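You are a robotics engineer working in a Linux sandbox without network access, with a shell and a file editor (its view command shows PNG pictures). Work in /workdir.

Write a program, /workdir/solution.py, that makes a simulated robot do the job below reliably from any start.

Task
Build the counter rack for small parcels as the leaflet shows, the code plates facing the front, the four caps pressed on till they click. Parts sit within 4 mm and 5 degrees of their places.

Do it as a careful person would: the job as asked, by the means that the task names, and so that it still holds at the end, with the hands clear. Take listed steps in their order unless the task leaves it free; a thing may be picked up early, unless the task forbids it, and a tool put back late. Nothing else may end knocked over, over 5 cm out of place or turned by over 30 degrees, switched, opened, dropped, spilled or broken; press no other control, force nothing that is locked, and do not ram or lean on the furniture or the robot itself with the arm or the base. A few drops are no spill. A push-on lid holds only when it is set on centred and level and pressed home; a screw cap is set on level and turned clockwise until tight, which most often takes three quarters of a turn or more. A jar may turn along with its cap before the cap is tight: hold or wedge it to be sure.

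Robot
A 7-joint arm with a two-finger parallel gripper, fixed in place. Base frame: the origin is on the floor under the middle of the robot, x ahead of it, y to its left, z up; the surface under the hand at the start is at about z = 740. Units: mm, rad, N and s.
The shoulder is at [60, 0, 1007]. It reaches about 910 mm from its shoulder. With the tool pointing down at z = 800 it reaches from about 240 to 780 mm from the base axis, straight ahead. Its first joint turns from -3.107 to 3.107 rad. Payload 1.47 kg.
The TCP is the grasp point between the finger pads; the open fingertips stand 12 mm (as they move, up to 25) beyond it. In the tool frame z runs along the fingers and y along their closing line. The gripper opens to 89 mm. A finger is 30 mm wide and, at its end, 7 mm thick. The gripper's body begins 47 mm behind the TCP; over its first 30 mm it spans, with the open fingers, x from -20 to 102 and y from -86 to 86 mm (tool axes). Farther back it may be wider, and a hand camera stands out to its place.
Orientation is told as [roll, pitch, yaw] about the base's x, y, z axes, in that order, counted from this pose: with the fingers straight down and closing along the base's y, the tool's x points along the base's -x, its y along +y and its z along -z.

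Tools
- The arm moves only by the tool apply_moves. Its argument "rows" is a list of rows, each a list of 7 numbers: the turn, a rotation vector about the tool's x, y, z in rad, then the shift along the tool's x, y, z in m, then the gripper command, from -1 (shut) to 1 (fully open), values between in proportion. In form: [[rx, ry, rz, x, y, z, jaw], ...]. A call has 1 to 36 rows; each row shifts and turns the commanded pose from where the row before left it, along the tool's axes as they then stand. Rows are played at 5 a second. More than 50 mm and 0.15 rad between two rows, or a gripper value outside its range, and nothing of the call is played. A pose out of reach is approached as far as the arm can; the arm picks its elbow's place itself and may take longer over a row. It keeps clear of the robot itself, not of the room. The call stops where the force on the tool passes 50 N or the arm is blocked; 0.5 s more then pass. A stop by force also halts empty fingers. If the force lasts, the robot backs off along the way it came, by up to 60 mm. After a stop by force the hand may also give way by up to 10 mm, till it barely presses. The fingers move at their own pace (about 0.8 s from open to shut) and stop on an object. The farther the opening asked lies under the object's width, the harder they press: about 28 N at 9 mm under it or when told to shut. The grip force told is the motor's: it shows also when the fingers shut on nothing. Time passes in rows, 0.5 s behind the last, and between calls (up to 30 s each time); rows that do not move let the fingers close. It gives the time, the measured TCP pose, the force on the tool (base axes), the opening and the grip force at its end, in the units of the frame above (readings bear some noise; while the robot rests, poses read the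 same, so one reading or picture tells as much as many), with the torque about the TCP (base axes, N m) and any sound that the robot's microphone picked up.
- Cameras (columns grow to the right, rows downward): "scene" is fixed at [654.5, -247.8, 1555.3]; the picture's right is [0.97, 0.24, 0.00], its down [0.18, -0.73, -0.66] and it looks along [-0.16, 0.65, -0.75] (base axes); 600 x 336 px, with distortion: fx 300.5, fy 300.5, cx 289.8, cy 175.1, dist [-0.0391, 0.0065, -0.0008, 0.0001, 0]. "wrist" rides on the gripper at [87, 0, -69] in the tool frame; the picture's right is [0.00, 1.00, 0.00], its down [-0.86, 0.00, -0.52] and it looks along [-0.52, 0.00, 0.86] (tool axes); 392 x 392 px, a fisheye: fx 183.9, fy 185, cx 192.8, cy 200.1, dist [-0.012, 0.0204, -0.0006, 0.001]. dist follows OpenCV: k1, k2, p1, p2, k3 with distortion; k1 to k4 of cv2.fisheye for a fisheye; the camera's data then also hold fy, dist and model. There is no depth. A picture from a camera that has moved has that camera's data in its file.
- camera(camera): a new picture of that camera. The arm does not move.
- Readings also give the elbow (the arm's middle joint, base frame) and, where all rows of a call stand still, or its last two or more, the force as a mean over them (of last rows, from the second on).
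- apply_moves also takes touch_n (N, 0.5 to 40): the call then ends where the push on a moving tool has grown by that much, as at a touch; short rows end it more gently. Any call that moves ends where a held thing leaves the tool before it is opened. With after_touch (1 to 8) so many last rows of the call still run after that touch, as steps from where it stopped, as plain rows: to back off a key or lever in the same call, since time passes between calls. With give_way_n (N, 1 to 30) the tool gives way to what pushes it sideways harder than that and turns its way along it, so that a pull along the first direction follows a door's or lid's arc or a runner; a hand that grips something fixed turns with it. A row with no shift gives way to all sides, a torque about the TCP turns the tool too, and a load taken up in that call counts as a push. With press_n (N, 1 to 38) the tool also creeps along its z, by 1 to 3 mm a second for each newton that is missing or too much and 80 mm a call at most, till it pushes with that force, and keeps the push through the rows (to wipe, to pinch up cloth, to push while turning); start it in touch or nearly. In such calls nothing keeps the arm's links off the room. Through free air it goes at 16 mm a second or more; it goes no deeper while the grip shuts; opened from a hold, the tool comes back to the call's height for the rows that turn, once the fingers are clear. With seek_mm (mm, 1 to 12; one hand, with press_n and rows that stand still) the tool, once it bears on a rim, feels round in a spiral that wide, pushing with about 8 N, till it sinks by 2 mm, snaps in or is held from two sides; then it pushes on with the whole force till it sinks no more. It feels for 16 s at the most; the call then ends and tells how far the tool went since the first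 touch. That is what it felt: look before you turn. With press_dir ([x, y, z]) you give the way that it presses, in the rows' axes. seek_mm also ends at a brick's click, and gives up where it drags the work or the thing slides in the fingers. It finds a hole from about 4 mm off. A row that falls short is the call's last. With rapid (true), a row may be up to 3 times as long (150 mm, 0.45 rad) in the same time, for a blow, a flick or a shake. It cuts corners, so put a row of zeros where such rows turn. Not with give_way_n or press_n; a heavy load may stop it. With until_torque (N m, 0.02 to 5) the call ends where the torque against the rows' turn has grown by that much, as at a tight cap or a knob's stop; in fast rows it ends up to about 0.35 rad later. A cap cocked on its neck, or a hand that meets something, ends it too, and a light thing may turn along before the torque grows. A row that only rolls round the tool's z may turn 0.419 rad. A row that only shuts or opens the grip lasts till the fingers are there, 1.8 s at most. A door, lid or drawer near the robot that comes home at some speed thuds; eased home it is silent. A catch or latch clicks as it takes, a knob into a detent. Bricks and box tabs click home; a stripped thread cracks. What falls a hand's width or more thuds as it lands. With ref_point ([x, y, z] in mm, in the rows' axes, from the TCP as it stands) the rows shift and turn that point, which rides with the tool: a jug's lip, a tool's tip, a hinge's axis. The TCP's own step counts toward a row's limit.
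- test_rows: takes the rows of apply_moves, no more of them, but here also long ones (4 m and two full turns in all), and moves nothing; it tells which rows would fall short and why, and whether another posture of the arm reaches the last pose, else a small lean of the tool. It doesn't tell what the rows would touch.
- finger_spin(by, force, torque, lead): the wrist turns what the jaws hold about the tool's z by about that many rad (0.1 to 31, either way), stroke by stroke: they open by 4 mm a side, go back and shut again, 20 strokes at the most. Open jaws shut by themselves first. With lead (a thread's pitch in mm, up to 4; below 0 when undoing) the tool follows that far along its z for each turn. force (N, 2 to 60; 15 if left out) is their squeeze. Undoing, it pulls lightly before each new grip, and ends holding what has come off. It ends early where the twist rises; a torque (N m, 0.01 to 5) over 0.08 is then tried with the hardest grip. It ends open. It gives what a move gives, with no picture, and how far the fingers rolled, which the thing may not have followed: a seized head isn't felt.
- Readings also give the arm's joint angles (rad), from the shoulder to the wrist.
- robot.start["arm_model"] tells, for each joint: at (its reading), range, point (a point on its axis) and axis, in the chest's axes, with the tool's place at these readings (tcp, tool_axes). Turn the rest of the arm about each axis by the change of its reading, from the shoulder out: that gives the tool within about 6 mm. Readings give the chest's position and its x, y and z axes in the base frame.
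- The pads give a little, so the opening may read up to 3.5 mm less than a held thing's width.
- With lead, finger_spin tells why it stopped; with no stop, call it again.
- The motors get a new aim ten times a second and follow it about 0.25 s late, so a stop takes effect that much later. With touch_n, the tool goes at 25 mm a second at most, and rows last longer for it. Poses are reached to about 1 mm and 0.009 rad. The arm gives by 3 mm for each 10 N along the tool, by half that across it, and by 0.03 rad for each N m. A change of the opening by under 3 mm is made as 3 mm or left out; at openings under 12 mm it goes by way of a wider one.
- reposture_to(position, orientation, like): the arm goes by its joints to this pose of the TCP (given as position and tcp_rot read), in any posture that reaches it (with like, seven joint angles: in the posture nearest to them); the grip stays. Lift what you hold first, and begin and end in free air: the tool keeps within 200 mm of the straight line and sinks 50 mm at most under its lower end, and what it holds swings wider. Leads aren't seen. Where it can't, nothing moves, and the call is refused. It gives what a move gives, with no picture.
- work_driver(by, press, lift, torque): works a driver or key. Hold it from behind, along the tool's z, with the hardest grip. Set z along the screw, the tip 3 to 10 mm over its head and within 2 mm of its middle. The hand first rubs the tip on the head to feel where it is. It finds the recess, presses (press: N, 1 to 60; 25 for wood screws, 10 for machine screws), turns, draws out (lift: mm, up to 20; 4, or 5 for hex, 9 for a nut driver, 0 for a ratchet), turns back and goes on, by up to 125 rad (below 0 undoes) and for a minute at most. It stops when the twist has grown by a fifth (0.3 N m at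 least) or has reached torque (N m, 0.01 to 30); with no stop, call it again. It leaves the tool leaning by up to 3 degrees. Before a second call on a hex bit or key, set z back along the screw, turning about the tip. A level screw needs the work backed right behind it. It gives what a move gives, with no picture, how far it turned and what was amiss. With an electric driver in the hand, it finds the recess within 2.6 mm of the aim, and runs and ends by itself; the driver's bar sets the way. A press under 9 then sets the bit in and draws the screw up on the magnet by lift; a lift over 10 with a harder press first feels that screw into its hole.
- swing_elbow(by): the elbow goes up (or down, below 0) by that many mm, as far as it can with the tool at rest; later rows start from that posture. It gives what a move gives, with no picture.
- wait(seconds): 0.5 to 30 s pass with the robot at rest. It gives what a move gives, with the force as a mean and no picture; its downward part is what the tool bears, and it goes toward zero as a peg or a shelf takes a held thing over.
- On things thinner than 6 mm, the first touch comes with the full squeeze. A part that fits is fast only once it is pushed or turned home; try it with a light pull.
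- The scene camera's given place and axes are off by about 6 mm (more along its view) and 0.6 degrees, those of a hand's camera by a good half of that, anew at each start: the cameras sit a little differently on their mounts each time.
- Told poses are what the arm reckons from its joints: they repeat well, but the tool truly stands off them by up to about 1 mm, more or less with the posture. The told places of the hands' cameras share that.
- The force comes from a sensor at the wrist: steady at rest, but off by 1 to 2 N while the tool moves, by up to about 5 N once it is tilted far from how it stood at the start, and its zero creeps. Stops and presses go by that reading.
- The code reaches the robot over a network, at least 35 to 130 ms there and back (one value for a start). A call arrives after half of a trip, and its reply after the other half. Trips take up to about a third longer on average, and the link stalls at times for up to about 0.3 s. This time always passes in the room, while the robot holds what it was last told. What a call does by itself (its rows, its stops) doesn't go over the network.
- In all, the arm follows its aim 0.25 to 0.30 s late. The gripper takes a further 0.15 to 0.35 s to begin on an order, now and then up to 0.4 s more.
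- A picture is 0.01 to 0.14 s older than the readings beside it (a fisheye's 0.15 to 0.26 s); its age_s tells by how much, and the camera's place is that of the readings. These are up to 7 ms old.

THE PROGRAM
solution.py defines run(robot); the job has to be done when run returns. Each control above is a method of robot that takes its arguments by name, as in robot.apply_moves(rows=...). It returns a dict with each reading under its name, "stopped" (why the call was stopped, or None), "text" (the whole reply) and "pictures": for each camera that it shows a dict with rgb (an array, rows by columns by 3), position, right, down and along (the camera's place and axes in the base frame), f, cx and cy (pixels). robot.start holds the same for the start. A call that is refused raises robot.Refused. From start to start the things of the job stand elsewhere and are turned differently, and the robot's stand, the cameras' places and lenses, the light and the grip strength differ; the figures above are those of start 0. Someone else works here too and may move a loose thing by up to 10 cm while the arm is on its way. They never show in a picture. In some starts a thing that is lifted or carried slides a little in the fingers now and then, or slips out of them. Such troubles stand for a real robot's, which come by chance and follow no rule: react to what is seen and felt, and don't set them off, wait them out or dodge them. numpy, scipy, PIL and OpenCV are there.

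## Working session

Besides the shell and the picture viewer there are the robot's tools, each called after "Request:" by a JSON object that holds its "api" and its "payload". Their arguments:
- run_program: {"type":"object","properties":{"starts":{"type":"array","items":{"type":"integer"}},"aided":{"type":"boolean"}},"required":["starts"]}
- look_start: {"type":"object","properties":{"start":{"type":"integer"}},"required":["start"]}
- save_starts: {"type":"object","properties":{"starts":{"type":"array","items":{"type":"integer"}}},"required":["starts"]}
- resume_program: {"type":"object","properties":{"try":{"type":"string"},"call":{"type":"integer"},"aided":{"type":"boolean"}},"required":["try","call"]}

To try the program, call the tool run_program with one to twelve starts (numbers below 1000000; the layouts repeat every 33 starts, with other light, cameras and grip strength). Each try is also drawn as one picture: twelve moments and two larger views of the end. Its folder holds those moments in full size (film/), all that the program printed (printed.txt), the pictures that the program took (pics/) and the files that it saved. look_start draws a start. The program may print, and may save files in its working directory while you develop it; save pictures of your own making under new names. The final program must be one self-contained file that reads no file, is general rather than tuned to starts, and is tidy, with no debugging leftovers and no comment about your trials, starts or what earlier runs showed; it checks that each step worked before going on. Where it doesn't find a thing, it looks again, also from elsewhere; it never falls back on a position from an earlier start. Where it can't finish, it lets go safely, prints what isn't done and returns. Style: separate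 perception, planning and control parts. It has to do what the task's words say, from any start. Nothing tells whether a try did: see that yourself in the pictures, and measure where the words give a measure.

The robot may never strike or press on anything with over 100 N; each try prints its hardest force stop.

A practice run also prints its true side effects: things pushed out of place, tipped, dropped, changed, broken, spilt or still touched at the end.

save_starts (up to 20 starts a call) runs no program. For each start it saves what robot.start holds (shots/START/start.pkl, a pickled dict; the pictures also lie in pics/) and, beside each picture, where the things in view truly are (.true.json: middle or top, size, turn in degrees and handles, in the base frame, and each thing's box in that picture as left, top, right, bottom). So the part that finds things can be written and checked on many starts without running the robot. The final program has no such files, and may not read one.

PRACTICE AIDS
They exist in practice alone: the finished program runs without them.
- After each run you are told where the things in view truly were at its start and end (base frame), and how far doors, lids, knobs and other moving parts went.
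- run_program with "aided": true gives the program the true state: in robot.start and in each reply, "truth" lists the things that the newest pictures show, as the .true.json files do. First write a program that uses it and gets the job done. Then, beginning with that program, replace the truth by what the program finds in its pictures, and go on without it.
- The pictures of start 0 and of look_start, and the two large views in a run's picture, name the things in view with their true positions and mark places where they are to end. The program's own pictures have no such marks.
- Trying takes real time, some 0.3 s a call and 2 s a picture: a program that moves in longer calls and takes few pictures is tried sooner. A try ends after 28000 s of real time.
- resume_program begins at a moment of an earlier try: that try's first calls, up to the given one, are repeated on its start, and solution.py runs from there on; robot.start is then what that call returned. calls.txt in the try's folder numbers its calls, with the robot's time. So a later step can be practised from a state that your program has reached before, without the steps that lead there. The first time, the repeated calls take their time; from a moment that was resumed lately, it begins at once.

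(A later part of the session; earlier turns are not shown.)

```bash
cd /workdir; cat > dev/m2.py <<'E'
import pickle, numpy as np, cv2, json
for i in range(40):
    s=pickle.load(open(f'shots/{i}/start.pkl','rb'))
    T={}
    for c in ('scene','wrist'):
        for t in json.load(open(f'shots/{i}/pics/000_{c}.true.json'))['things']:
            T[(t['name'],tuple(t['centre']))]=t
    print('==',i,s['position'],s['tcp_rot'],s['chest position'],np.round(s['arm_model']['point'][0]), s['pictures']['scene']['position'])
    print('  '+'; '.join(f"{t['name'].split()[0][:3]}{t['name'].split()[-1][:3]} {int(t['centre'][0])},{int(t['centre'][1])},{int(t['centre'][2])}/{int(t['yaw'])}" for t in T.values()))
E
python3 dev/m2.py
```

```text
== 0 [411.1, 101.1, 1076.2] [0.002, 0.0, -0.002] [0.0, -0.2, 1006.9] [60.  0.  0.] [ 654.5 -247.8 1555.3]
  racbas 470,412,762/-47; racpos 343,644,833/-45; racpos 380,607,833/-45; racpos 303,605,833/-45; racpos 340,568,833/-45; frobea 316,242,753/-51; reabea 371,281,753/-44; shepan 178,525,764/45; wirbac 282,821,766/61; shediv 628,277,768/-45; shediv 656,249,768/-45; shediv 684,221,768/-45; shediv 713,192,768/-45; shediv 741,164,768/-45; codpla 566,176,763/-45; codpla 640,103,763/-45
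== 1 [243.6, 298.7, 1042.4] [0.0, 0.0, 0.0] [-0.0, -0.0, 1006.7] [60.  0.  0.] [ 800.  -322.1 1379.3]
  racbas 529,441,762/-55; racpos 378,680,833/-45; racpos 415,643,833/-45; racpos 339,640,833/-45; racpos 375,603,833/-45; frobea 362,284,753/142; reabea 363,391,753/128; shepan 214,560,764/45; wirbac 143,658,766/51; shediv 663,313,768/-45; shediv 692,284,768/-45; shediv 720,256,768/-45; shediv 748,228,768/-45; shediv 776,199,768/-45; codpla 602,211,763/-45; codpla 675,138,763/-45
== 2 [365.3, 367.6, 1088.3] [0.0, 0.0, 0.0] [-0.0, -0.0, 1006.9] [60.  0.  0.] [ 637.4 -398.5 1409.5]
  racbas 558,315,762/-45; racpos 414,573,833/-45; racpos 450,537,833/-45; racpos 374,534,833/-45; racpos 411,497,833/-45; frobea 370,224,753/-41; reabea 445,245,753/141; shepan 249,454,764/45; wirbac 225,652,766/-126; shediv 699,206,768/-45; shediv 727,178,768/-45; shediv 755,150,768/-45; shediv 783,122,768/-45; shediv 812,93,768/-45; codpla 637,105,763/-45; codpla 711,32,763/-45
== 3 [387.6, 253.1, 1082.4] [0.0, 0.0, -0.002] [0.0, 0.0, 1006.9] [60.  0.  0.] [ 480.1 -449.1 1427.3]
  racbas 539,288,762/-46; racpos 378,538,833/-45; racpos 415,501,833/-45; racpos 339,499,833/-45; racpos 375,462,833/-45; frobea 373,123,753/-45; reabea 381,191,753/139; shepan 160,382,761/-33; wirbac 270,634,766/-171; shediv 663,171,768/-45; shediv 692,143,768/-45; shediv 720,115,768/-45; shediv 748,86,768/-45; shediv 776,58,768/-45; codpla 602,70,763/-45; codpla 675,-4,763/-45
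== 4 [269.7, 392.9, 1065.0] [-0.002, 0.0, -0.002] [0.0, -0.0, 1007.0] [60.  0.  0.] [ 417.2 -569.5 1904. ]
  racbas 438,385,762/-43; racpos 308,609,833/-45; racpos 344,572,833/-45; racpos 268,569,833/-45; racpos 305,532,833/-45; frobea 235,259,753/-54; reabea 329,297,753/-55; shepan 143,489,764/45; wirbac 83,615,766/60; shediv 593,242,768/-45; shediv 621,214,768/-45; shediv 649,185,768/-45; shediv 677,157,768/-45; shediv 706,129,768/-45; codpla 531,141,763/-45; codpla 605,67,763/-45
== 5 [159.1, 486.5, 1048.4] [-0.002, 0.0, 0.0] [0.0, 0.2, 1007.0] [60.  0.  0.] [ 504.5 -181.8 1707.6]
  racbas 489,418,762/-46; racpos 343,644,833/-45; racpos 380,607,833/-45; racpos 303,605,833/-45; racpos 340,568,833/-45; frobea 353,248,753/-39; reabea 416,304,753/132; shepan 199,508,764/-131; wirbac 66,649,766/-130; shediv 628,277,768/-45; shediv 656,249,768/-45; shediv 684,221,768/-45; shediv 713,192,768/-45; shediv 741,164,768/-45; codpla 566,176,763/-45; codpla 640,103,763/-45
== 6 [462.0, 29.5, 994.5] [0.0, 0.0, -0.002] [0.0, 0.0, 1007.1] [60.  0.  0.] [ 675.9 -152.9 1576.6]
  racbas 458,442,762/125; racpos 308,680,833/-45; racpos 344,643,833/-45; racpos 268,640,833/-45; racpos 305,603,833/-45; frobea 257,299,753/-38; reabea 284,369,753/134; shepan 119,559,764/-136; wirbac 79,688,766/46; shediv 593,313,768/-45; shediv 621,284,768/-45; shediv 649,256,768/-45; shediv 677,228,768/-45; shediv 706,199,768/-45; codpla 531,211,763/-45; codpla 605,138,763/-45
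== 7 [237.3, 418.6, 1034.2] [-0.002, 0.0, 0.002] [0.1, 0.1, 1007.0] [60.  0.  0.] [ 683.9 -110.6 1607.5]
  racbas 405,505,762/-36; racpos 272,715,833/-45; racpos 309,678,833/-45; racpos 233,675,833/-45; racpos 269,639,833/-45; frobea 266,336,753/-38; reabea 325,376,753/137; shepan 107,595,764/45; wirbac 130,800,766/41; shediv 557,348,768/-45; shediv 585,320,768/-45; shediv 614,291,768/-45; shediv 642,263,768/-45; shediv 670,235,768/-45; codpla 496,247,763/-45; codpla 569,173,763/-45
== 8 [428.3, 319.5, 1039.1] [-0.005, 0.0, 0.005] [0.0, 0.1, 1007.2] [60.  0.  0.] [-278.6  427.6 1497.4]
  racbas 549,387,762/-43; racpos 378,609,833/-45; racpos 415,572,833/-45; racpos 339,569,833/-45; racpos 375,532,833/-45; frobea 350,221,753/-35; reabea 362,338,753/142; shepan 214,489,764/45; wirbac 210,641,766/34; shediv 663,242,768/-45; shediv 692,214,768/-45; shediv 720,185,768/-45; shediv 748,157,768/-45; shediv 776,129,768/-45; codpla 602,141,763/-45; codpla 675,67,763/-45
== 9 [327.1, 379.9, 1056.2] [0.0, 0.0, 0.0] [-0.1, -0.1, 1006.9] [60.  0.  0.] [ 755.9 -386.  1368.9]
  racbas 501,376,762/-45; racpos 378,609,833/-45; racpos 415,572,833/-45; racpos 339,569,833/-45; racpos 375,532,833/-45; frobea 358,199,753/-62; reabea 405,280,753/135; shepan 214,489,764/45; wirbac 156,605,766/-131; shediv 663,242,768/-45; shediv 692,214,768/-45; shediv 720,185,768/-45; shediv 748,157,768/-45; shediv 776,129,768/-45; codpla 602,141,763/-45; codpla 675,67,763/-45
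== 10 [328.4, 323.0, 1039.2] [-0.002, 0.001, 0.004] [0.2, -0.2, 1007.1] [60.  0.  0.] [ 776.6 -582.2 1600.4]
  racbas 410,427,762/-33; racpos 272,644,833/-45; racpos 309,607,833/-45; racpos 233,605,833/-45; racpos 269,568,833/-45; frobea 238,284,753/-38; reabea 310,320,753/139; shepan 107,525,764/45; wirbac 44,649,766/32; shediv 557,277,768/-45; shediv 585,249,768/-45; shediv 614,221,768/-45; shediv 642,192,768/-45; shediv 670,164,768/-45; codpla 496,176,763/-45; codpla 569,103,763/-45
== 11 [320.1, 342.5, 1056.8] [0.002, 0.0, -0.002] [-0.1, -0.1, 1007.0] [60.  0.  0.] [ 753.9 -580.4 1658.4]
  racbas 488,432,762/-50; racpos 343,644,833/-45; racpos 380,607,833/-45; racpos 303,605,833/-45; racpos 340,568,833/-45; frobea 298,261,753/-51; reabea 395,296,753/130; shepan 121,471,763/144; wirbac 272,756,766/58; shediv 628,277,768/-45; shediv 656,249,768/-45; shediv 684,221,768/-45; shediv 713,192,768/-45; shediv 741,164,768/-45; codpla 566,176,763/-45; codpla 640,103,763/-45
== 12 [373.1, 382.1, 1072.4] [0.0, 0.0, 0.0] [-0.0, 0.1, 1006.9] [60.  0.  0.] [-269.3  712.  1439.9]
  racbas 485,420,762/-41; racpos 343,644,833/-45; racpos 380,607,833/-45; racpos 303,605,833/-45; racpos 340,568,833/-45; frobea 350,251,753/-45; reabea 387,315,753/139; shepan 215,488,762/-123; wirbac 195,692,766/55; shediv 628,277,768/-45; shediv 656,249,768/-45; shediv 684,221,768/-45; shediv 713,192,768/-45; shediv 741,164,768/-45; codpla 566,176,763/-45; codpla 640,103,763/-45
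== 13 [108.6, 490.9, 1022.4] [0.0, 0.0, -0.002] [0.1, -0.0, 1006.9] [60.  0.  0.] [ 443.6 -192.  1684.2]
  racbas 448,423,762/-48; racpos 343,644,833/-45; racpos 380,607,833/-45; racpos 303,605,833/-45; racpos 340,568,833/-45; frobea 339,258,753/-48; reabea 382,304,753/130; shepan 215,637,759/45; wirbac 157,728,766/-139; shediv 628,277,768/-45; shediv 656,249,768/-45; shediv 684,221,768/-45; shediv 713,192,768/-45; shediv 741,164,768/-45; codpla 566,176,763/-45; codpla 640,103,763/-45
== 14 [461.9, 30.4, 1033.4] [0.0, 0.0, 0.0] [-0.0, 0.0, 1006.9] [60.  0.  0.] [ 725.4 -251.8 1452.4]
  racbas 471,425,762/-47; racpos 343,644,833/-45; racpos 380,607,833/-45; racpos 303,605,833/-45; racpos 340,568,833/-45; frobea 260,306,753/-54; reabea 418,255,753/131; shepan 178,525,764/45; wirbac 152,677,766/62; shediv 628,277,768/-45; shediv 656,249,768/-45; shediv 684,221,768/-45; shediv 713,192,768/-45; shediv 741,164,768/-45; codpla 566,176,763/-45; codpla 640,103,763/-45
== 15 [418.9, 197.2, 1034.2] [0.0, 0.0, 0.0] [-0.2, 0.0, 1007.1] [60.  0.  0.] [ -79.4  660.6 1609.7]
  racbas 496,336,762/-54; racpos 343,573,833/-45; racpos 380,537,833/-45; racpos 303,534,833/-45; racpos 340,497,833/-45; frobea 317,165,753/-39; reabea 345,254,753/125; shepan 178,454,764/45; wirbac 236,680,766/47; shediv 628,206,768/-45; shediv 656,178,768/-45; shediv 684,150,768/-45; shediv 713,122,768/-45; shediv 741,93,768/-45; codpla 566,105,763/-45; codpla 640,32,763/-45
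== 16 [395.5, -35.1, 1102.6] [0.0, 0.0, 0.0] [-0.1, 0.1, 1007.0] [60.  0.  0.] [ 672.6 -725.1 1667.1]
  racbas 493,320,762/-52; racpos 343,573,833/-45; racpos 380,537,833/-45; racpos 303,534,833/-45; racpos 340,497,833/-45; frobea 251,220,753/128; reabea 380,221,753/135; shepan 178,454,764/45; wirbac 142,590,766/-122; shediv 628,206,768/-45; shediv 656,178,768/-45; shediv 684,150,768/-45; shediv 713,122,768/-45; shediv 741,93,768/-45; codpla 566,105,763/-45; codpla 640,32,763/-45
== 17 [375.3, 312.0, 1018.1] [0.0, 0.0, 0.0] [0.0, 0.1, 1007.1] [60.  0.  0.] [-705.3  505.5 1557.8]
  racbas 380,397,762/-47; racpos 272,644,833/-45; racpos 309,607,833/-45; racpos 233,605,833/-45; racpos 269,568,833/-45; frobea 241,284,753/-49; reabea 302,308,753/135; shepan 107,525,764/45; wirbac 102,675,766/39; shediv 557,277,768/-45; shediv 585,249,768/-45; shediv 614,221,768/-45; shediv 642,192,768/-45; shediv 670,164,768/-45; codpla 496,176,763/-45; codpla 569,103,763/-45
== 18 [425.0, 323.2, 1043.0] [0.0, 0.0, 0.0] [-0.0, 0.0, 1007.0] [60.  0.  0.] [ 554.  -243.  1647.7]
  racbas 522,261,762/-44; racpos 414,503,833/-45; racpos 450,466,833/-45; racpos 374,463,833/-45; racpos 411,426,833/-45; frobea 377,117,753/-49; reabea 435,159,753/138; shepan 249,383,764/45; wirbac 393,647,766/-127; shediv 699,136,768/-45; shediv 727,107,768/-45; shediv 755,79,768/-45; shediv 783,51,768/-45; shediv 812,23,768/-45; codpla 637,35,763/-45; codpla 711,-39,763/-45
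== 19 [444.0, -129.3, 993.3] [0.0, 0.0, 0.0] [-0.2, -0.1, 1007.1] [60.  0.  0.] [  -5.7 -575.5 1490.8]
  racbas 539,-21,762/-96; racpos 598,213,833/-90; racpos 598,161,833/-90; racpos 542,213,833/-90; racpos 542,161,833/-90; frobea 288,-19,753/-89; reabea 361,1,753/97; shepan 397,245,764/0; wirbac 431,397,766/178; shediv 540,-248,768/-90; shediv 540,-288,768/-90; shediv 540,-328,768/-90; shediv 540,-368,768/-90; shediv 540,-408,768/-90; codpla 425,-276,763/-90; codpla 425,-380,763/-90
== 20 [391.7, 59.3, 1078.0] [-0.001, -0.002, -0.002] [0.0, -0.0, 1007.0] [60.  0.  0.] [-315.   371.9 1392.1]
  racbas 559,324,762/139; racpos 414,573,833/-45; racpos 450,537,833/-45; racpos 374,534,833/-45; racpos 411,497,833/-45; frobea 359,241,753/130; reabea 458,239,753/136; shepan 226,436,764/-133; wirbac 357,713,766/-106; shediv 699,206,768/-45; shediv 727,178,768/-45; shediv 755,150,768/-45; shediv 783,122,768/-45; shediv 812,93,768/-45; codpla 637,105,763/-45; codpla 711,32,763/-45
== 21 [9.7, 470.3, 1051.4] [0.0, 0.0, 0.0] [-0.1, 0.0, 1007.2] [60.  0.  0.] [ 466.2 -354.3 1471.4]
  racbas 416,433,762/-45; racpos 272,644,833/-45; racpos 309,607,833/-45; racpos 233,605,833/-45; racpos 269,568,833/-45; frobea 244,283,753/141; reabea 318,322,753/132; shepan 107,525,764/45; wirbac 119,737,766/66; shediv 557,277,768/-45; shediv 585,249,768/-45; shediv 614,221,768/-45; shediv 642,192,768/-45; shediv 670,164,768/-45; codpla 496,176,763/-45; codpla 569,103,763/-45
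== 22 [467.2, 259.0, 1013.5] [0.004, -0.002, 0.002] [-0.0, 0.1, 1007.2] [60.  0.  0.] [-301.1  453.3 1510.7]
  racbas 492,403,762/-56; racpos 343,644,833/-45; racpos 380,607,833/-45; racpos 303,605,833/-45; racpos 340,568,833/-45; frobea 326,279,753/-40; reabea 369,316,753/135; shepan 191,479,763/56; wirbac 180,717,766/-130; shediv 628,277,768/-45; shediv 656,249,768/-45; shediv 684,221,768/-45; shediv 713,192,768/-45; shediv 741,164,768/-45; codpla 566,176,763/-45; codpla 640,103,763/-45
== 23 [385.3, -70.4, 1073.8] [0.0, 0.0, 0.001] [0.0, 0.0, 1007.0] [60.  0.  0.] [ -20.   532.1 1638.2]
  racbas 580,267,762/-43; racpos 414,503,833/-45; racpos 450,466,833/-45; racpos 374,463,833/-45; racpos 411,426,833/-45; frobea 355,194,753/-46; reabea 435,202,753/-49; shepan 249,383,764/45; wirbac 374,662,766/-151; shediv 699,136,768/-45; shediv 727,107,768/-45; shediv 755,79,768/-45; shediv 783,51,768/-45; shediv 812,23,768/-45; codpla 637,35,763/-45; codpla 711,-39,763/-45
== 24 [329.1, 141.6, 1103.2] [0.0, -0.002, -0.002] [-0.0, 0.3, 1007.2] [60.  0.  0.] [-449.4  916.1 1710.4]
  racbas 510,356,762/130; racpos 378,609,833/-45; racpos 415,572,833/-45; racpos 339,569,833/-45; racpos 375,532,833/-45; frobea 307,241,753/-43; reabea 387,294,753/136; shepan 214,489,764/45; wirbac 143,623,766/70; shediv 663,242,768/-45; shediv 692,214,768/-45; shediv 720,185,768/-45; shediv 748,157,768/-45; shediv 776,129,768/-45; codpla 602,141,763/-45; codpla 675,67,763/-45
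== 25 [435.1, -310.1, 1017.1] [-0.002, -0.001, 0.002] [0.4, 0.0, 1007.1] [60.  0.  0.] [  10.7  897.6 1724.5]
  racbas 712,27,762/88; racpos 748,263,833/-90; racpos 748,211,833/-90; racpos 692,263,833/-90; racpos 692,211,833/-90; frobea 434,55,753/-88; reabea 528,-12,753/-110; shepan 492,362,759/-67; wirbac 802,353,766/-180; shediv 690,-198,768/-90; shediv 690,-238,768/-90; shediv 690,-278,768/-90; shediv 690,-318,768/-90; shediv 690,-358,768/-90; codpla 575,-226,763/-90; codpla 575,-330,763/-90
== 26 [26.3, 377.3, 1077.3] [0.004, 0.0, 0.0] [-0.1, 0.0, 1006.8] [60.  0.  0.] [ 707.6 -548.6 1829.5]
  racbas 436,390,762/-37; racpos 308,609,833/-45; racpos 344,572,833/-45; racpos 268,569,833/-45; racpos 305,532,833/-45; frobea 241,244,753/-32; reabea 308,313,753/140; shepan 143,489,764/45; wirbac 80,617,766/44; shediv 593,242,768/-45; shediv 621,214,768/-45; shediv 649,185,768/-45; shediv 677,157,768/-45; shediv 706,129,768/-45; codpla 531,141,763/-45; codpla 605,67,763/-45
== 27 [415.7, 335.3, 1061.2] [0.0, 0.0, 0.0] [-0.0, -0.0, 1006.9] [60.  0.  0.] [ 533.8 -419.1 1894.5]
  racbas 522,340,762/-43; racpos 378,609,833/-45; racpos 415,572,833/-45; racpos 339,569,833/-45; racpos 375,532,833/-45; frobea 312,263,753/-34; reabea 450,237,753/133; shepan 243,676,749/17; wirbac 557,515,766/141; shediv 663,242,768/-45; shediv 692,214,768/-45; shediv 720,185,768/-45; shediv 748,157,768/-45; shediv 776,129,768/-45; codpla 602,141,763/-45; codpla 675,67,763/-45
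== 28 [23.7, 433.1, 1098.6] [0.0, 0.0, 0.0] [-0.1, 0.0, 1007.0] [60.  0.  0.] [ 570.8 -356.4 1423.1]
  racbas 385,432,762/-29; racpos 237,680,833/-45; racpos 274,643,833/-45; racpos 197,640,833/-45; racpos 234,603,833/-45; frobea 148,334,753/139; reabea 252,329,753/-49; shepan 72,560,764/45; wirbac 44,755,766/-121; shediv 522,313,768/-45; shediv 550,284,768/-45; shediv 578,256,768/-45; shediv 607,228,768/-45; shediv 635,199,768/-45; codpla 460,211,763/-45; codpla 534,138,763/-45
== 29 [387.9, 167.7, 1052.3] [0.0, 0.0, 0.0] [-0.1, 0.1, 1007.1] [60.  0.  0.] [-322.6  482.9 1477. ]
  racbas 484,400,762/-48; racpos 343,644,833/-45; racpos 380,607,833/-45; racpos 303,605,833/-45; racpos 340,568,833/-45; frobea 270,320,753/-39; reabea 357,336,753/135; shepan 178,525,764/45; wirbac 205,768,766/42; shediv 628,277,768/-45; shediv 656,249,768/-45; shediv 684,221,768/-45; shediv 713,192,768/-45; shediv 741,164,768/-45; codpla 566,176,763/-45; codpla 640,103,763/-45
== 30 [84.5, 369.4, 1033.0] [0.0, 0.0, 0.002] [0.1, -0.1, 1007.1] [60.  0.  0.] [ 502.2 -373.7 1475. ]
  racbas 491,397,762/144; racpos 343,644,833/-45; racpos 380,607,833/-45; racpos 303,605,833/-45; racpos 340,568,833/-45; frobea 331,261,753/-48; reabea 370,308,753/139; shepan 178,525,764/45; wirbac 79,631,766/-113; shediv 628,277,768/-45; shediv 656,249,768/-45; shediv 684,221,768/-45; shediv 713,192,768/-45; shediv 741,164,768/-45; codpla 566,176,763/-45; codpla 640,103,763/-45
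== 31 [397.0, 198.6, 1047.6] [0.0, 0.0, 0.0] [0.1, 0.1, 1007.0] [60.  0.  0.] [ 597.8 -311.2 1619.2]
  racbas 489,370,762/-46; racpos 378,609,833/-45; racpos 415,572,833/-45; racpos 339,569,833/-45; racpos 375,532,833/-45; frobea 363,204,753/-38; reabea 486,189,753/128; shepan 214,489,764/45; wirbac 174,662,766/-143; shediv 663,242,768/-45; shediv 692,214,768/-45; shediv 720,185,768/-45; shediv 748,157,768/-45; shediv 776,129,768/-45; codpla 602,141,763/-45; codpla 675,67,763/-45
== 32 [530.6, -58.7, 1027.8] [0.0, 0.0, 0.002] [0.0, 0.2, 1007.1] [60.  0.  0.] [ 703.6 -252.5 1678.2]
  racbas 554,367,762/-40; racpos 414,573,833/-45; racpos 450,537,833/-45; racpos 374,534,833/-45; racpos 411,497,833/-45; frobea 359,215,753/-53; reabea 455,253,753/146; shepan 249,454,764/45; wirbac 171,556,766/59; shediv 699,206,768/-45; shediv 727,178,768/-45; shediv 755,150,768/-45; shediv 783,122,768/-45; shediv 812,93,768/-45; codpla 637,105,763/-45; codpla 711,32,763/-45
== 33 [382.1, 372.8, 1074.1] [0.0, 0.0, 0.0] [-0.2, -0.1, 1007.0] [60.  0.  0.] [-347.7  267.8 1384.9]
  racbas 470,412,762/-47; racpos 343,644,833/-45; racpos 380,607,833/-45; racpos 303,605,833/-45; racpos 340,568,833/-45; frobea 316,242,753/-51; reabea 371,281,753/-44; shepan 178,525,764/45; wirbac 282,821,766/61; shediv 628,277,768/-45; shediv 656,249,768/-45; shediv 684,221,768/-45; shediv 713,192,768/-45; shediv 741,164,768/-45; codpla 566,176,763/-45; codpla 640,103,763/-45
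== 34 [211.0, 356.1, 1018.4] [0.002, 0.0, -0.004] [-0.2, -0.0, 1007.0] [60.  0.  0.] [ 500.4 -188.5 1638.3]
  racbas 529,441,762/-55; racpos 378,680,833/-45; racpos 415,643,833/-45; racpos 339,640,833/-45; racpos 375,603,833/-45; frobea 362,284,753/142; reabea 363,391,753/128; shepan 214,560,764/45; wirbac 143,658,766/51; shediv 663,313,768/-45; shediv 692,284,768/-45; shediv 720,256,768/-45; shediv 748,228,768/-45; shediv 776,199,768/-45; codpla 602,211,763/-45; codpla 675,138,763/-45
== 35 [299.9, 353.1, 1023.3] [0.002, 0.004, 0.0] [-0.0, 0.2, 1006.8] [60.  0.  0.] [ 683.  -462.7 1861. ]
  racbas 558,315,762/-45; racpos 414,573,833/-45; racpos 450,537,833/-45; racpos 374,534,833/-45; racpos 411,497,833/-45; frobea 370,224,753/-41; reabea 445,245,753/141; shepan 249,454,764/45; wirbac 225,652,766/-126; shediv 699,206,768/-45; shediv 727,178,768/-45; shediv 755,150,768/-45; shediv 783,122,768/-45; shediv 812,93,768/-45; codpla 637,105,763/-45; codpla 711,32,763/-45
== 36 [346.4, 130.1, 1103.3] [0.0, -0.002, -0.002] [-0.0, -0.0, 1006.9] [60.  0.  0.] [ 671.9 -451.3 1362.1]
  racbas 539,288,762/-46; racpos 378,538,833/-45; racpos 415,501,833/-45; racpos 339,499,833/-45; racpos 375,462,833/-45; frobea 373,123,753/-45; reabea 381,191,753/139; shepan 160,382,761/-33; wirbac 270,634,766/-171; shediv 663,171,768/-45; shediv 692,143,768/-45; shediv 720,115,768/-45; shediv 748,86,768/-45; shediv 776,58,768/-45; codpla 602,70,763/-45; codpla 675,-4,763/-45
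== 37 [524.1, 17.7, 993.4] [0.0, 0.0, 0.0] [-0.1, -0.0, 1007.0] [60.  0.  0.] [-467.6  815.7 1832.3]
  racbas 438,385,762/-43; racpos 308,609,833/-45; racpos 344,572,833/-45; racpos 268,569,833/-45; racpos 305,532,833/-45; frobea 235,259,753/-54; reabea 329,297,753/-55; shepan 143,489,764/45; wirbac 83,615,766/60; shediv 593,242,768/-45; shediv 621,214,768/-45; shediv 649,185,768/-45; shediv 677,157,768/-45; shediv 706,129,768/-45; codpla 531,141,763/-45; codpla 605,67,763/-45
== 38 [506.9, 85.8, 995.1] [-0.002, -0.002, 0.0] [0.0, 0.1, 1007.2] [60.  0.  0.] [-291.5  452.5 1608.6]
  racbas 489,418,762/-46; racpos 343,644,833/-45; racpos 380,607,833/-45; racpos 303,605,833/-45; racpos 340,568,833/-45; frobea 353,248,753/-39; reabea 416,304,753/132; shepan 199,508,764/-131; wirbac 66,649,766/-130; shediv 628,277,768/-45; shediv 656,249,768/-45; shediv 684,221,768/-45; shediv 713,192,768/-45; shediv 741,164,768/-45; codpla 566,176,763/-45; codpla 640,103,763/-45
== 39 [400.3, 353.0, 1078.3] [0.0, 0.0, -0.002] [0.1, 0.1, 1007.1] [60.  0.  0.] [-605.4  518.2 1734.9]
  racbas 458,442,762/125; racpos 308,680,833/-45; racpos 344,643,833/-45; racpos 268,640,833/-45; racpos 305,603,833/-45; frobea 257,299,753/-38; reabea 284,369,753/134; shepan 119,559,764/-136; wirbac 79,688,766/46; shediv 593,313,768/-45; shediv 621,284,768/-45; shediv 649,256,768/-45; shediv 677,228,768/-45; shediv 706,199,768/-45; codpla 531,211,763/-45; codpla 605,138,763/-45
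```

View /workdir/dev/b.png

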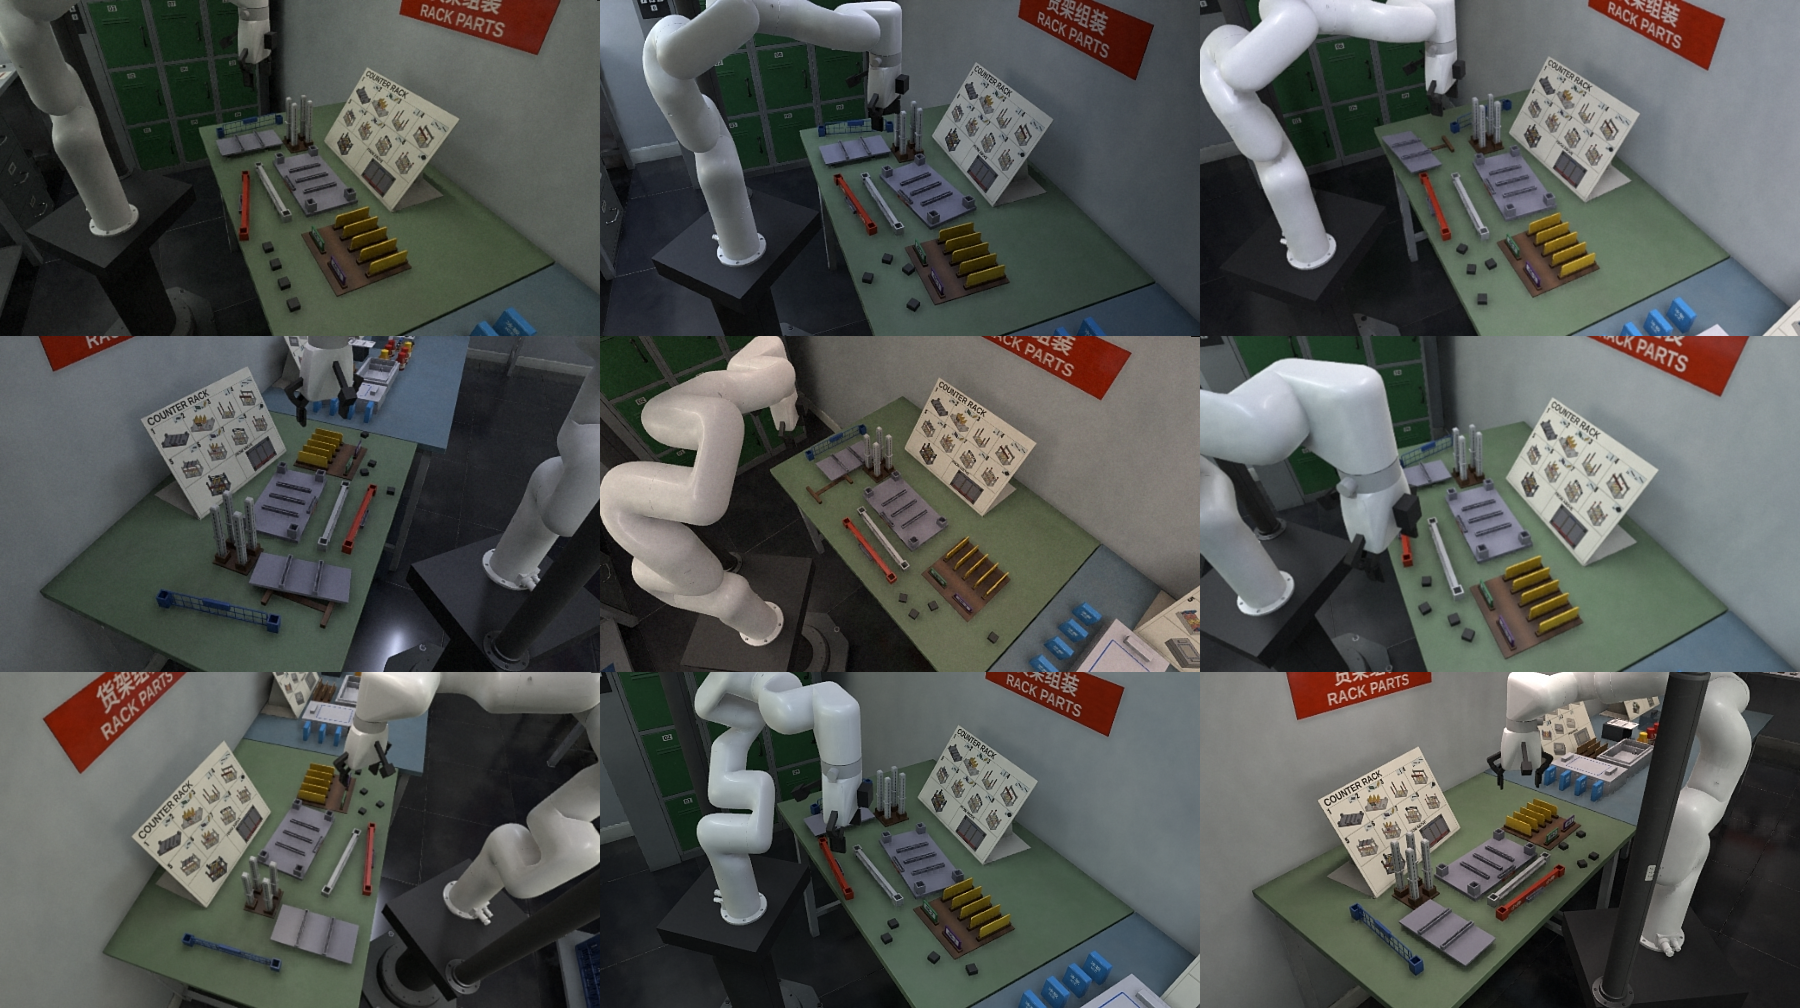

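```bash
cd /workdir; cat > dev/lib.py <<'E'
import numpy as np, cv2, pickle
from scipy.spatial.transform import Rotation as Rot
R0=np.diag([-1.,1.,-1.])
def rot_of(r): return Rot.from_euler('xyz',r['tcp_rot']).as_matrix()@R0
def rpy_of(R): return Rot.from_matrix(R@R0.T).as_euler('xyz')
def Rz(a): return Rot.from_euler('z',a).as_matrix()
def down(yaw,pitch=0.):
    return Rz(yaw)@Rot.from_euler('y',pitch).as_matrix()@R0
def rays(c,uv):
    uv=np.asarray(uv,float).reshape(-1,1,2)
    K=np.array([[c['f'],0,c['cx']],[0,c['fy'],c['cy']],[0,0,1]])
    if c['model']=='fisheye': n=cv2.fisheye.undistortPoints(uv,K,np.array(c['dist'],float)).reshape(-1,2)
    else: n=cv2.undistortPoints(uv,K,np.array(c['dist'],float)).reshape(-1,2)
    A=np.array([c['right'],c['down'],c['along']])
    d=np.c_[n,np.ones(len(n))]@A
    return d/np.linalg.norm(d,axis=1,keepdims=True)
def onz(c,uv,z):
    d=rays(c,uv);p=np.array(c['position'])
    return p+d*((z-p[2])/d[:,2])[:,None]
def project(c,P):
    P=np.asarray(P,float);A=np.array([c['right'],c['down'],c['along']])
    q=(P-np.array(c['position']))@A.T
    k=c['dist']
    if c['model']=='fisheye':
        r=np.hypot(q[...,0],q[...,1])+1e-9;t=np.arctan2(r,q[...,2]);t2=t*t
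        s=t*(1+t2*(k[0]+t2*(k[1]+t2*(k[2]+t2*k[3]))))/r
        x,y=q[...,0]*s,q[...,1]*s
    else:
        a,b=q[...,0]/q[...,2],q[...,1]/q[...,2];r2=a*a+b*b
        s=1+r2*(k[0]+r2*(k[1]+r2*k[4]))
        x=a*s+2*k[2]*a*b+k[3]*(r2+2*a*a);y=b*s+k[2]*(r2+2*b*b)+2*k[3]*a*b
    return np.stack([c['f']*x+c['cx'],c['fy']*y+c['cy']],-1)
class Arm:
    def __init__(s,robot):
        s.robot=robot;s.last=robot.start;s.p=np.array(s.last['position']);s.R=rot_of(s.last);s.jaw=1.
    def rows(s,p,R,jaw,step=45.,turn=0.14):
        p=np.array(p,float)
        rv=Rot.from_matrix(s.R.T@R).as_rotvec()
        n=int(max(1,np.ceil(np.linalg.norm(p-s.p)/step),np.ceil(np.linalg.norm(rv)/turn)))
        rows=[];Rc=s.R
        for i in range(n):
            d=Rc.T@(p-s.p)/n/1000
            rows.append([*(rv/n),*d,jaw]);Rc=Rc@Rot.from_rotvec(rv/n).as_matrix()
        return [[float(x) for x in r] for r in rows]
    def go(s,p,R=None,jaw=None,step=45.,hold=0,**kw):
        R=s.R if R is None else R
        if jaw is not None:s.jaw=jaw
        rows=s.rows(p,R,s.jaw,step)+[[0,0,0,0,0,0,s.jaw]]*hold
        for i in range(0,len(rows),36):
            s.last=s.robot.apply_moves(rows=rows[i:i+36],**kw)
            if s.last['stopped']:break
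        s.p=np.array(s.last['position']);s.R=rot_of(s.last)
        return s.last
    def pic(s,cam='wrist'):
        return s.robot.camera(camera=cam)['pictures'][cam]
E
python3 - <<'E'
import sys; sys.path.insert(0,'/workdir/dev')
from lib import *
s=pickle.load(open('/workdir/shots/0/start.pkl','rb'))
c=s['pictures']['scene']
def px(x,y): return [x/4.5+180,y/4.5+50]
print(onz(c,[px(502,425),px(882,703)],742))
for z in (900,950,1000): print(onz(c,[px(638,97),px(1103,343)],z))
print(onz(c,[px(410,883),px(348,990),px(545,1090),px(693,1137)],755))
E
```

```text
[[449.76185581 615.48484444 742.        ]
 [793.64527989 388.65006305 742.        ]]
[[507.07918301 920.80362095 900.        ]
 [914.61924235 648.34105669 900.        ]]
[[518.32752858 831.63807685 950.        ]
 [894.77190202 579.96465987 950.        ]]
[[ 529.57587414  742.47253275 1000.        ]
 [ 874.92456169  511.58826305 1000.        ]]
[[498.14151661 157.71209597 755.        ]
 [481.25016364  77.46707179 755.        ]
 [613.3557386   45.88695553 755.        ]
 [702.44954717  39.36456233 755.        ]]
```

Request:
{"api": "look_start", "payload": {"start": 27}}

```text
clock: 0.0
position: [415.7, 335.3, 1061.2]
tcp_rot: [0.0, 0.0, 0.0]
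force: [0.0, 0.0, 0.0]
ft_torque: [0.0, 0.0, 0.0]
grip_width: 88.8
finger_force: 0.0
joint angles: [0.726, 0.031, 0.031, 1.735, -0.002, 1.375, -2.384]
elbow: [104.9, 42.2, 1297.9]
chest position: [-0.0, -0.0, 1006.9]
chest axes: [[1.0, 0.0, 0.0], [0.0, 1.0, 0.0], [0.0, 0.0, 1.0]]
pictures: runs/003_start27/pics/000_scene.png, runs/003_start27/pics/000_wrist.png
```

View /workdir/runs/003_start27/pics/000_scene.png

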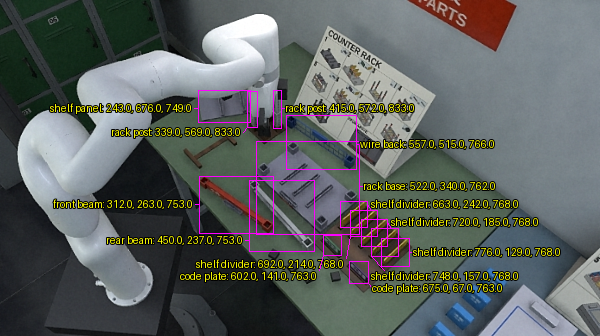

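```bash
cd /workdir; cat > dev/mk.sh <<'E'
#!/bin/bash
cat /workdir/dev/lib.py "$1" > /workdir/solution.py
E
chmod +x dev/mk.sh
cat > dev/e1.py <<'E'
CAM=np.array([87.,0,-69])
def look(arm,cam_pos,target,name,shots):
    cam_pos=np.array(cam_pos,float);d=np.array(target,float)-cam_pos;d/=np.linalg.norm(d)
    yaw=np.arctan2(d[1],d[0]);el=np.arccos(-d[2])
    R=down(yaw,-(el-0.541))
    p=cam_pos-R@CAM
    r=arm.go(p,R)
    print(name,np.round(p),r['position'],r['stopped'],r['joint angles'])
    r=arm.robot.camera(camera='wrist')
    shots[name]=r
def run(robot):
    arm=Arm(robot);shots={}
    print(robot.start.keys())
    arm.go([430,350,1050],down(np.pi/4))
    r=arm.go([430,350,1050],down(np.pi/4),jaw=1)
    print(r['text'],r.keys(),r['pictures'].keys())
    look(arm,[430,350,1120],[660,580,860],'leaf',shots)
    look(arm,[470,400,1080],[660,580,860],'leaf2',shots)
    arm.go([430,350,1050],down(np.pi/4))
    pickle.dump(shots,open('e1.pkl','wb'))
E
dev/mk.sh dev/e1.py
```

```text
(no output)
```

Request:
{"api": "run_program", "payload": {"starts": [0], "aided": true}}

```text
start 0: the program ran to its end; ended at 9 s after 7 calls; force stops 0; side effects: none; picture: runs/004_start0/film.png
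truly, at the start (base frame, mm): rack base middle [470.0, 412.0, 762.0], turned -47.0 degrees; rack post middle [343.0, 644.0, 833.0], turned -45.0 degrees; rack post middle [380.0, 607.0, 833.0], turned -45.0 degrees; rack post middle [303.0, 605.0, 833.0], turned -45.0 degrees; rack post middle [340.0, 568.0, 833.0], turned -45.0 degrees; front beam middle [316.0, 242.0, 753.0], turned -51.0 degrees; rear beam middle [371.0, 281.0, 753.0], turned -44.0 degrees; shelf panel middle [178.0, 525.0, 764.0], turned 45.0 degrees; wire back middle [282.0, 821.0, 766.0], turned 61.0 degrees; shelf divider middle [628.0, 277.0, 768.0], turned -45.0 degrees; shelf divider middle [656.0, 249.0, 768.0], turned -45.0 degrees; shelf divider middle [684.0, 221.0, 768.0], turned -45.0 degrees; shelf divider middle [713.0, 192.0, 768.0], turned -45.0 degrees; shelf divider middle [741.0, 164.0, 768.0], turned -45.0 degrees; code plate middle [566.0, 176.0, 763.0], turned -45.0 degrees; code plate middle [640.0, 103.0, 763.0], turned -45.0 degrees
truly, at the end (base frame, mm): rack base middle [470.0, 412.0, 762.0], turned -47.0 degrees; rack post middle [343.0, 644.0, 833.0], turned -45.0 degrees; rack post middle [380.0, 607.0, 833.0], turned -45.0 degrees; rack post middle [303.0, 605.0, 833.0], turned -45.0 degrees; rack post middle [340.0, 568.0, 833.0], turned -45.0 degrees; front beam middle [316.0, 242.0, 753.0], turned -51.0 degrees; rear beam middle [371.0, 281.0, 753.0], turned -44.0 degrees; shelf panel middle [178.0, 525.0, 764.0], turned 45.0 degrees; wire back middle [282.0, 821.0, 766.0], turned 61.0 degrees; shelf divider middle [628.0, 277.0, 768.0], turned -45.0 degrees; shelf divider middle [656.0, 249.0, 768.0], turned -45.0 degrees; shelf divider middle [684.0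, 221.0, 768.0], turned -45.0 degrees; shelf divider middle [713.0, 192.0, 768.0], turned -45.0 degrees; shelf divider middle [741.0, 164.0, 768.0], turned -45.0 degrees; code plate middle [566.0, 176.0, 763.0], turned -45.0 degrees; code plate middle [640.0, 103.0, 763.0], turned -45.0 degrees
dict_keys(['stopped', 'text', 'clock', 'position', 'tcp_rot', 'force', 'ft_torque', 'grip_width', 'finger_force', 'joint angles', 'elbow', 'chest position', 'chest axes', 'truth', 'pictures', 'arm_model'])
clock: 3.4
position: [429.3, 351.1, 1049.7]
tcp_rot: [-0.002, -0.003, 0.785]
force: [-0.3, 0.0, 0.1]
ft_torque: [0.01, -0.04, 0.01]
grip_width: 88.9
finger_force: 0.1
joint angles: [2.719, -0.368, -1.738, 1.67, -0.37, 1.414, -2.899]
elbow: [185.0, 1.0, 1276.9]
joints allow a turn about the tool's z of: [6.109, -0.524]
chest position: [0.0, -0.2, 1006.9]
chest axes: [[1.0, 0.0, 0.0], [0.0, 1.0, 0.0], [0.0, 0.0, 1.0]] dict_keys(['stopped', 'text', 'clock', 'position', 'tcp_rot', 'force', 'ft_torque', 'grip_width', 'finger_force', 'joint angles', 'elbow', "joints allow a turn about the tool's z of", 'chest position', 'chest axes', 'truth', 'pictures']) dict_keys([])
leaf [ 505.  425. 1086.] [504.8, 424.9, 1086.3] None [2.861, -0.548, -1.756, 1.543, -0.66, 1.168, -2.784]
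leaf2 [ 546.  472. 1043.] [536.9, 463.4, 1051.9] None [3.067, -0.953, -1.59, 1.325, -1.133, 1.403, -2.62]
```

```bash
cd /workdir; ls -R runs/004_start0; cat runs/004_start0/calls.txt; python3 - <<'E'
import pickle,cv2
s=pickle.load(open('/workdir/runs/004_start0/e1.pkl','rb'))
im=s['leaf2']['pictures']['wrist']['rgb'][...,::-1]
cv2.imwrite('/workdir/dev/a.png',cv2.resize(im,None,fx=3.5,fy=3.5,interpolation=cv2.INTER_CUBIC))
print(s['leaf2']['truth'])
E
```

```text
runs/004_start0:
calls.txt
e1.pkl
film
film.png
pics
printed.txt
solution.py

runs/004_start0/film:
00_0s.png
01_0s.png
02_0s.png
03_7s.png
04_7s.png
05_7s.png
06_7s.png
07_7s.png
08_7s.png
09_9s.png
10_9s.png
11_9s.png

runs/004_start0/pics:
000_scene.json
000_scene.png
000_wrist.json
000_wrist.png
004_wrist.json
004_wrist.png
007_wrist.json
007_wrist.png
1 2.6 s apply_moves
2 3.4 s apply_moves
3 4.7 s apply_moves
4 4.9 s camera
5 6.9 s apply_moves
6 7.0 s camera
7 9.2 s apply_moves
[{'name': 'rack base', 'centre': [470.0, 412.0, 762.0], 'size': [284.0, 164.0, 44.0], 'yaw': -47.0, 'tilt': 0, 'foot_top_z': [740.0, 784.0]}, {'name': 'rack post', 'centre': [343.0, 644.0, 833.0], 'size': [22.0, 22.0, 175.0], 'yaw': -45.0, 'tilt': 0, 'foot_top_z': [746.0, 921.0]}, {'name': 'rack post', 'centre': [380.0, 607.0, 833.0], 'size': [22.0, 22.0, 175.0], 'yaw': -45.0, 'tilt': 0, 'foot_top_z': [746.0, 921.0]}, {'name': 'rack post', 'centre': [303.0, 605.0, 833.0], 'size': [22.0, 22.0, 175.0], 'yaw': -45.0, 'tilt': 0, 'foot_top_z': [746.0, 921.0]}, {'name': 'rack post', 'centre': [340.0, 568.0, 833.0], 'size': [22.0, 22.0, 175.0], 'yaw': -45.0, 'tilt': 0, 'foot_top_z': [746.0, 921.0]}, {'name': 'front beam', 'centre': [316.0, 242.0, 753.0], 'size': [274.0, 30.0, 26.0], 'yaw': -51.0, 'tilt': 0, 'foot_top_z': [740.0, 766.0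]}, {'name': 'rear beam', 'centre': [371.0, 281.0, 753.0], 'size': [274.0, 25.0, 26.0], 'yaw': -44.0, 'tilt': 0, 'foot_top_z': [740.0, 766.0]}, {'name': 'shelf panel', 'centre': [178.0, 525.0, 764.0], 'size': [224.0, 111.0, 19.0], 'yaw': 45.0, 'tilt': 0, 'foot_top_z': [754.0, 773.0]}, {'name': 'wire back', 'centre': [282.0, 821.0, 766.0], 'size': [274.0, 24.0, 52.0], 'yaw': 61.0, 'tilt': 0, 'foot_top_z': [740.0, 792.0]}, {'name': 'shelf divider', 'centre': [628.0, 277.0, 768.0], 'size': [3.0, 100.0, 46.0], 'yaw': -45.0, 'tilt': 0, 'foot_top_z': [745.0, 791.0]}, {'name': 'shelf divider', 'centre': [656.0, 249.0, 768.0], 'size': [3.0, 100.0, 46.0], 'yaw': -45.0, 'tilt': 0, 'foot_top_z': [745.0, 791.0]}, {'name': 'shelf divider', 'centre': [684.0, 221.0, 768.0], 'size': [3.0, 100.0, 46.0], 'yaw': -45.0, 'tilt': 0, 'foot_top_z': [745.0, 791.0]}, {'name': 'shelf divider', 'centre': [713.0, 192.0, 768.0], 'size': [3.0, 100.0, 46.0], 'yaw': -45.0, 'tilt': 0, 'foot_top_z': [745.0, 791.0]}, {'name': 'shelf divider', 'centre': [741.0, 164.0, 768.0], 'size': [3.0, 100.0, 46.0], 'yaw': -45.0, 'tilt': 0, 'foot_top_z': [745.0, 791.0]}, {'name': 'code plate', 'centre': [566.0, 176.0, 763.0], 'size': [64.0, 4.0, 36.0], 'yaw': -45.0, 'tilt': 0, 'foot_top_z': [745.0, 781.0]}, {'name': 'code plate', 'centre': [640.0, 103.0, 763.0], 'size': [64.0, 4.0, 36.0], 'yaw': -45.0, 'tilt': 0, 'foot_top_z': [745.0, 781.0]}]
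```

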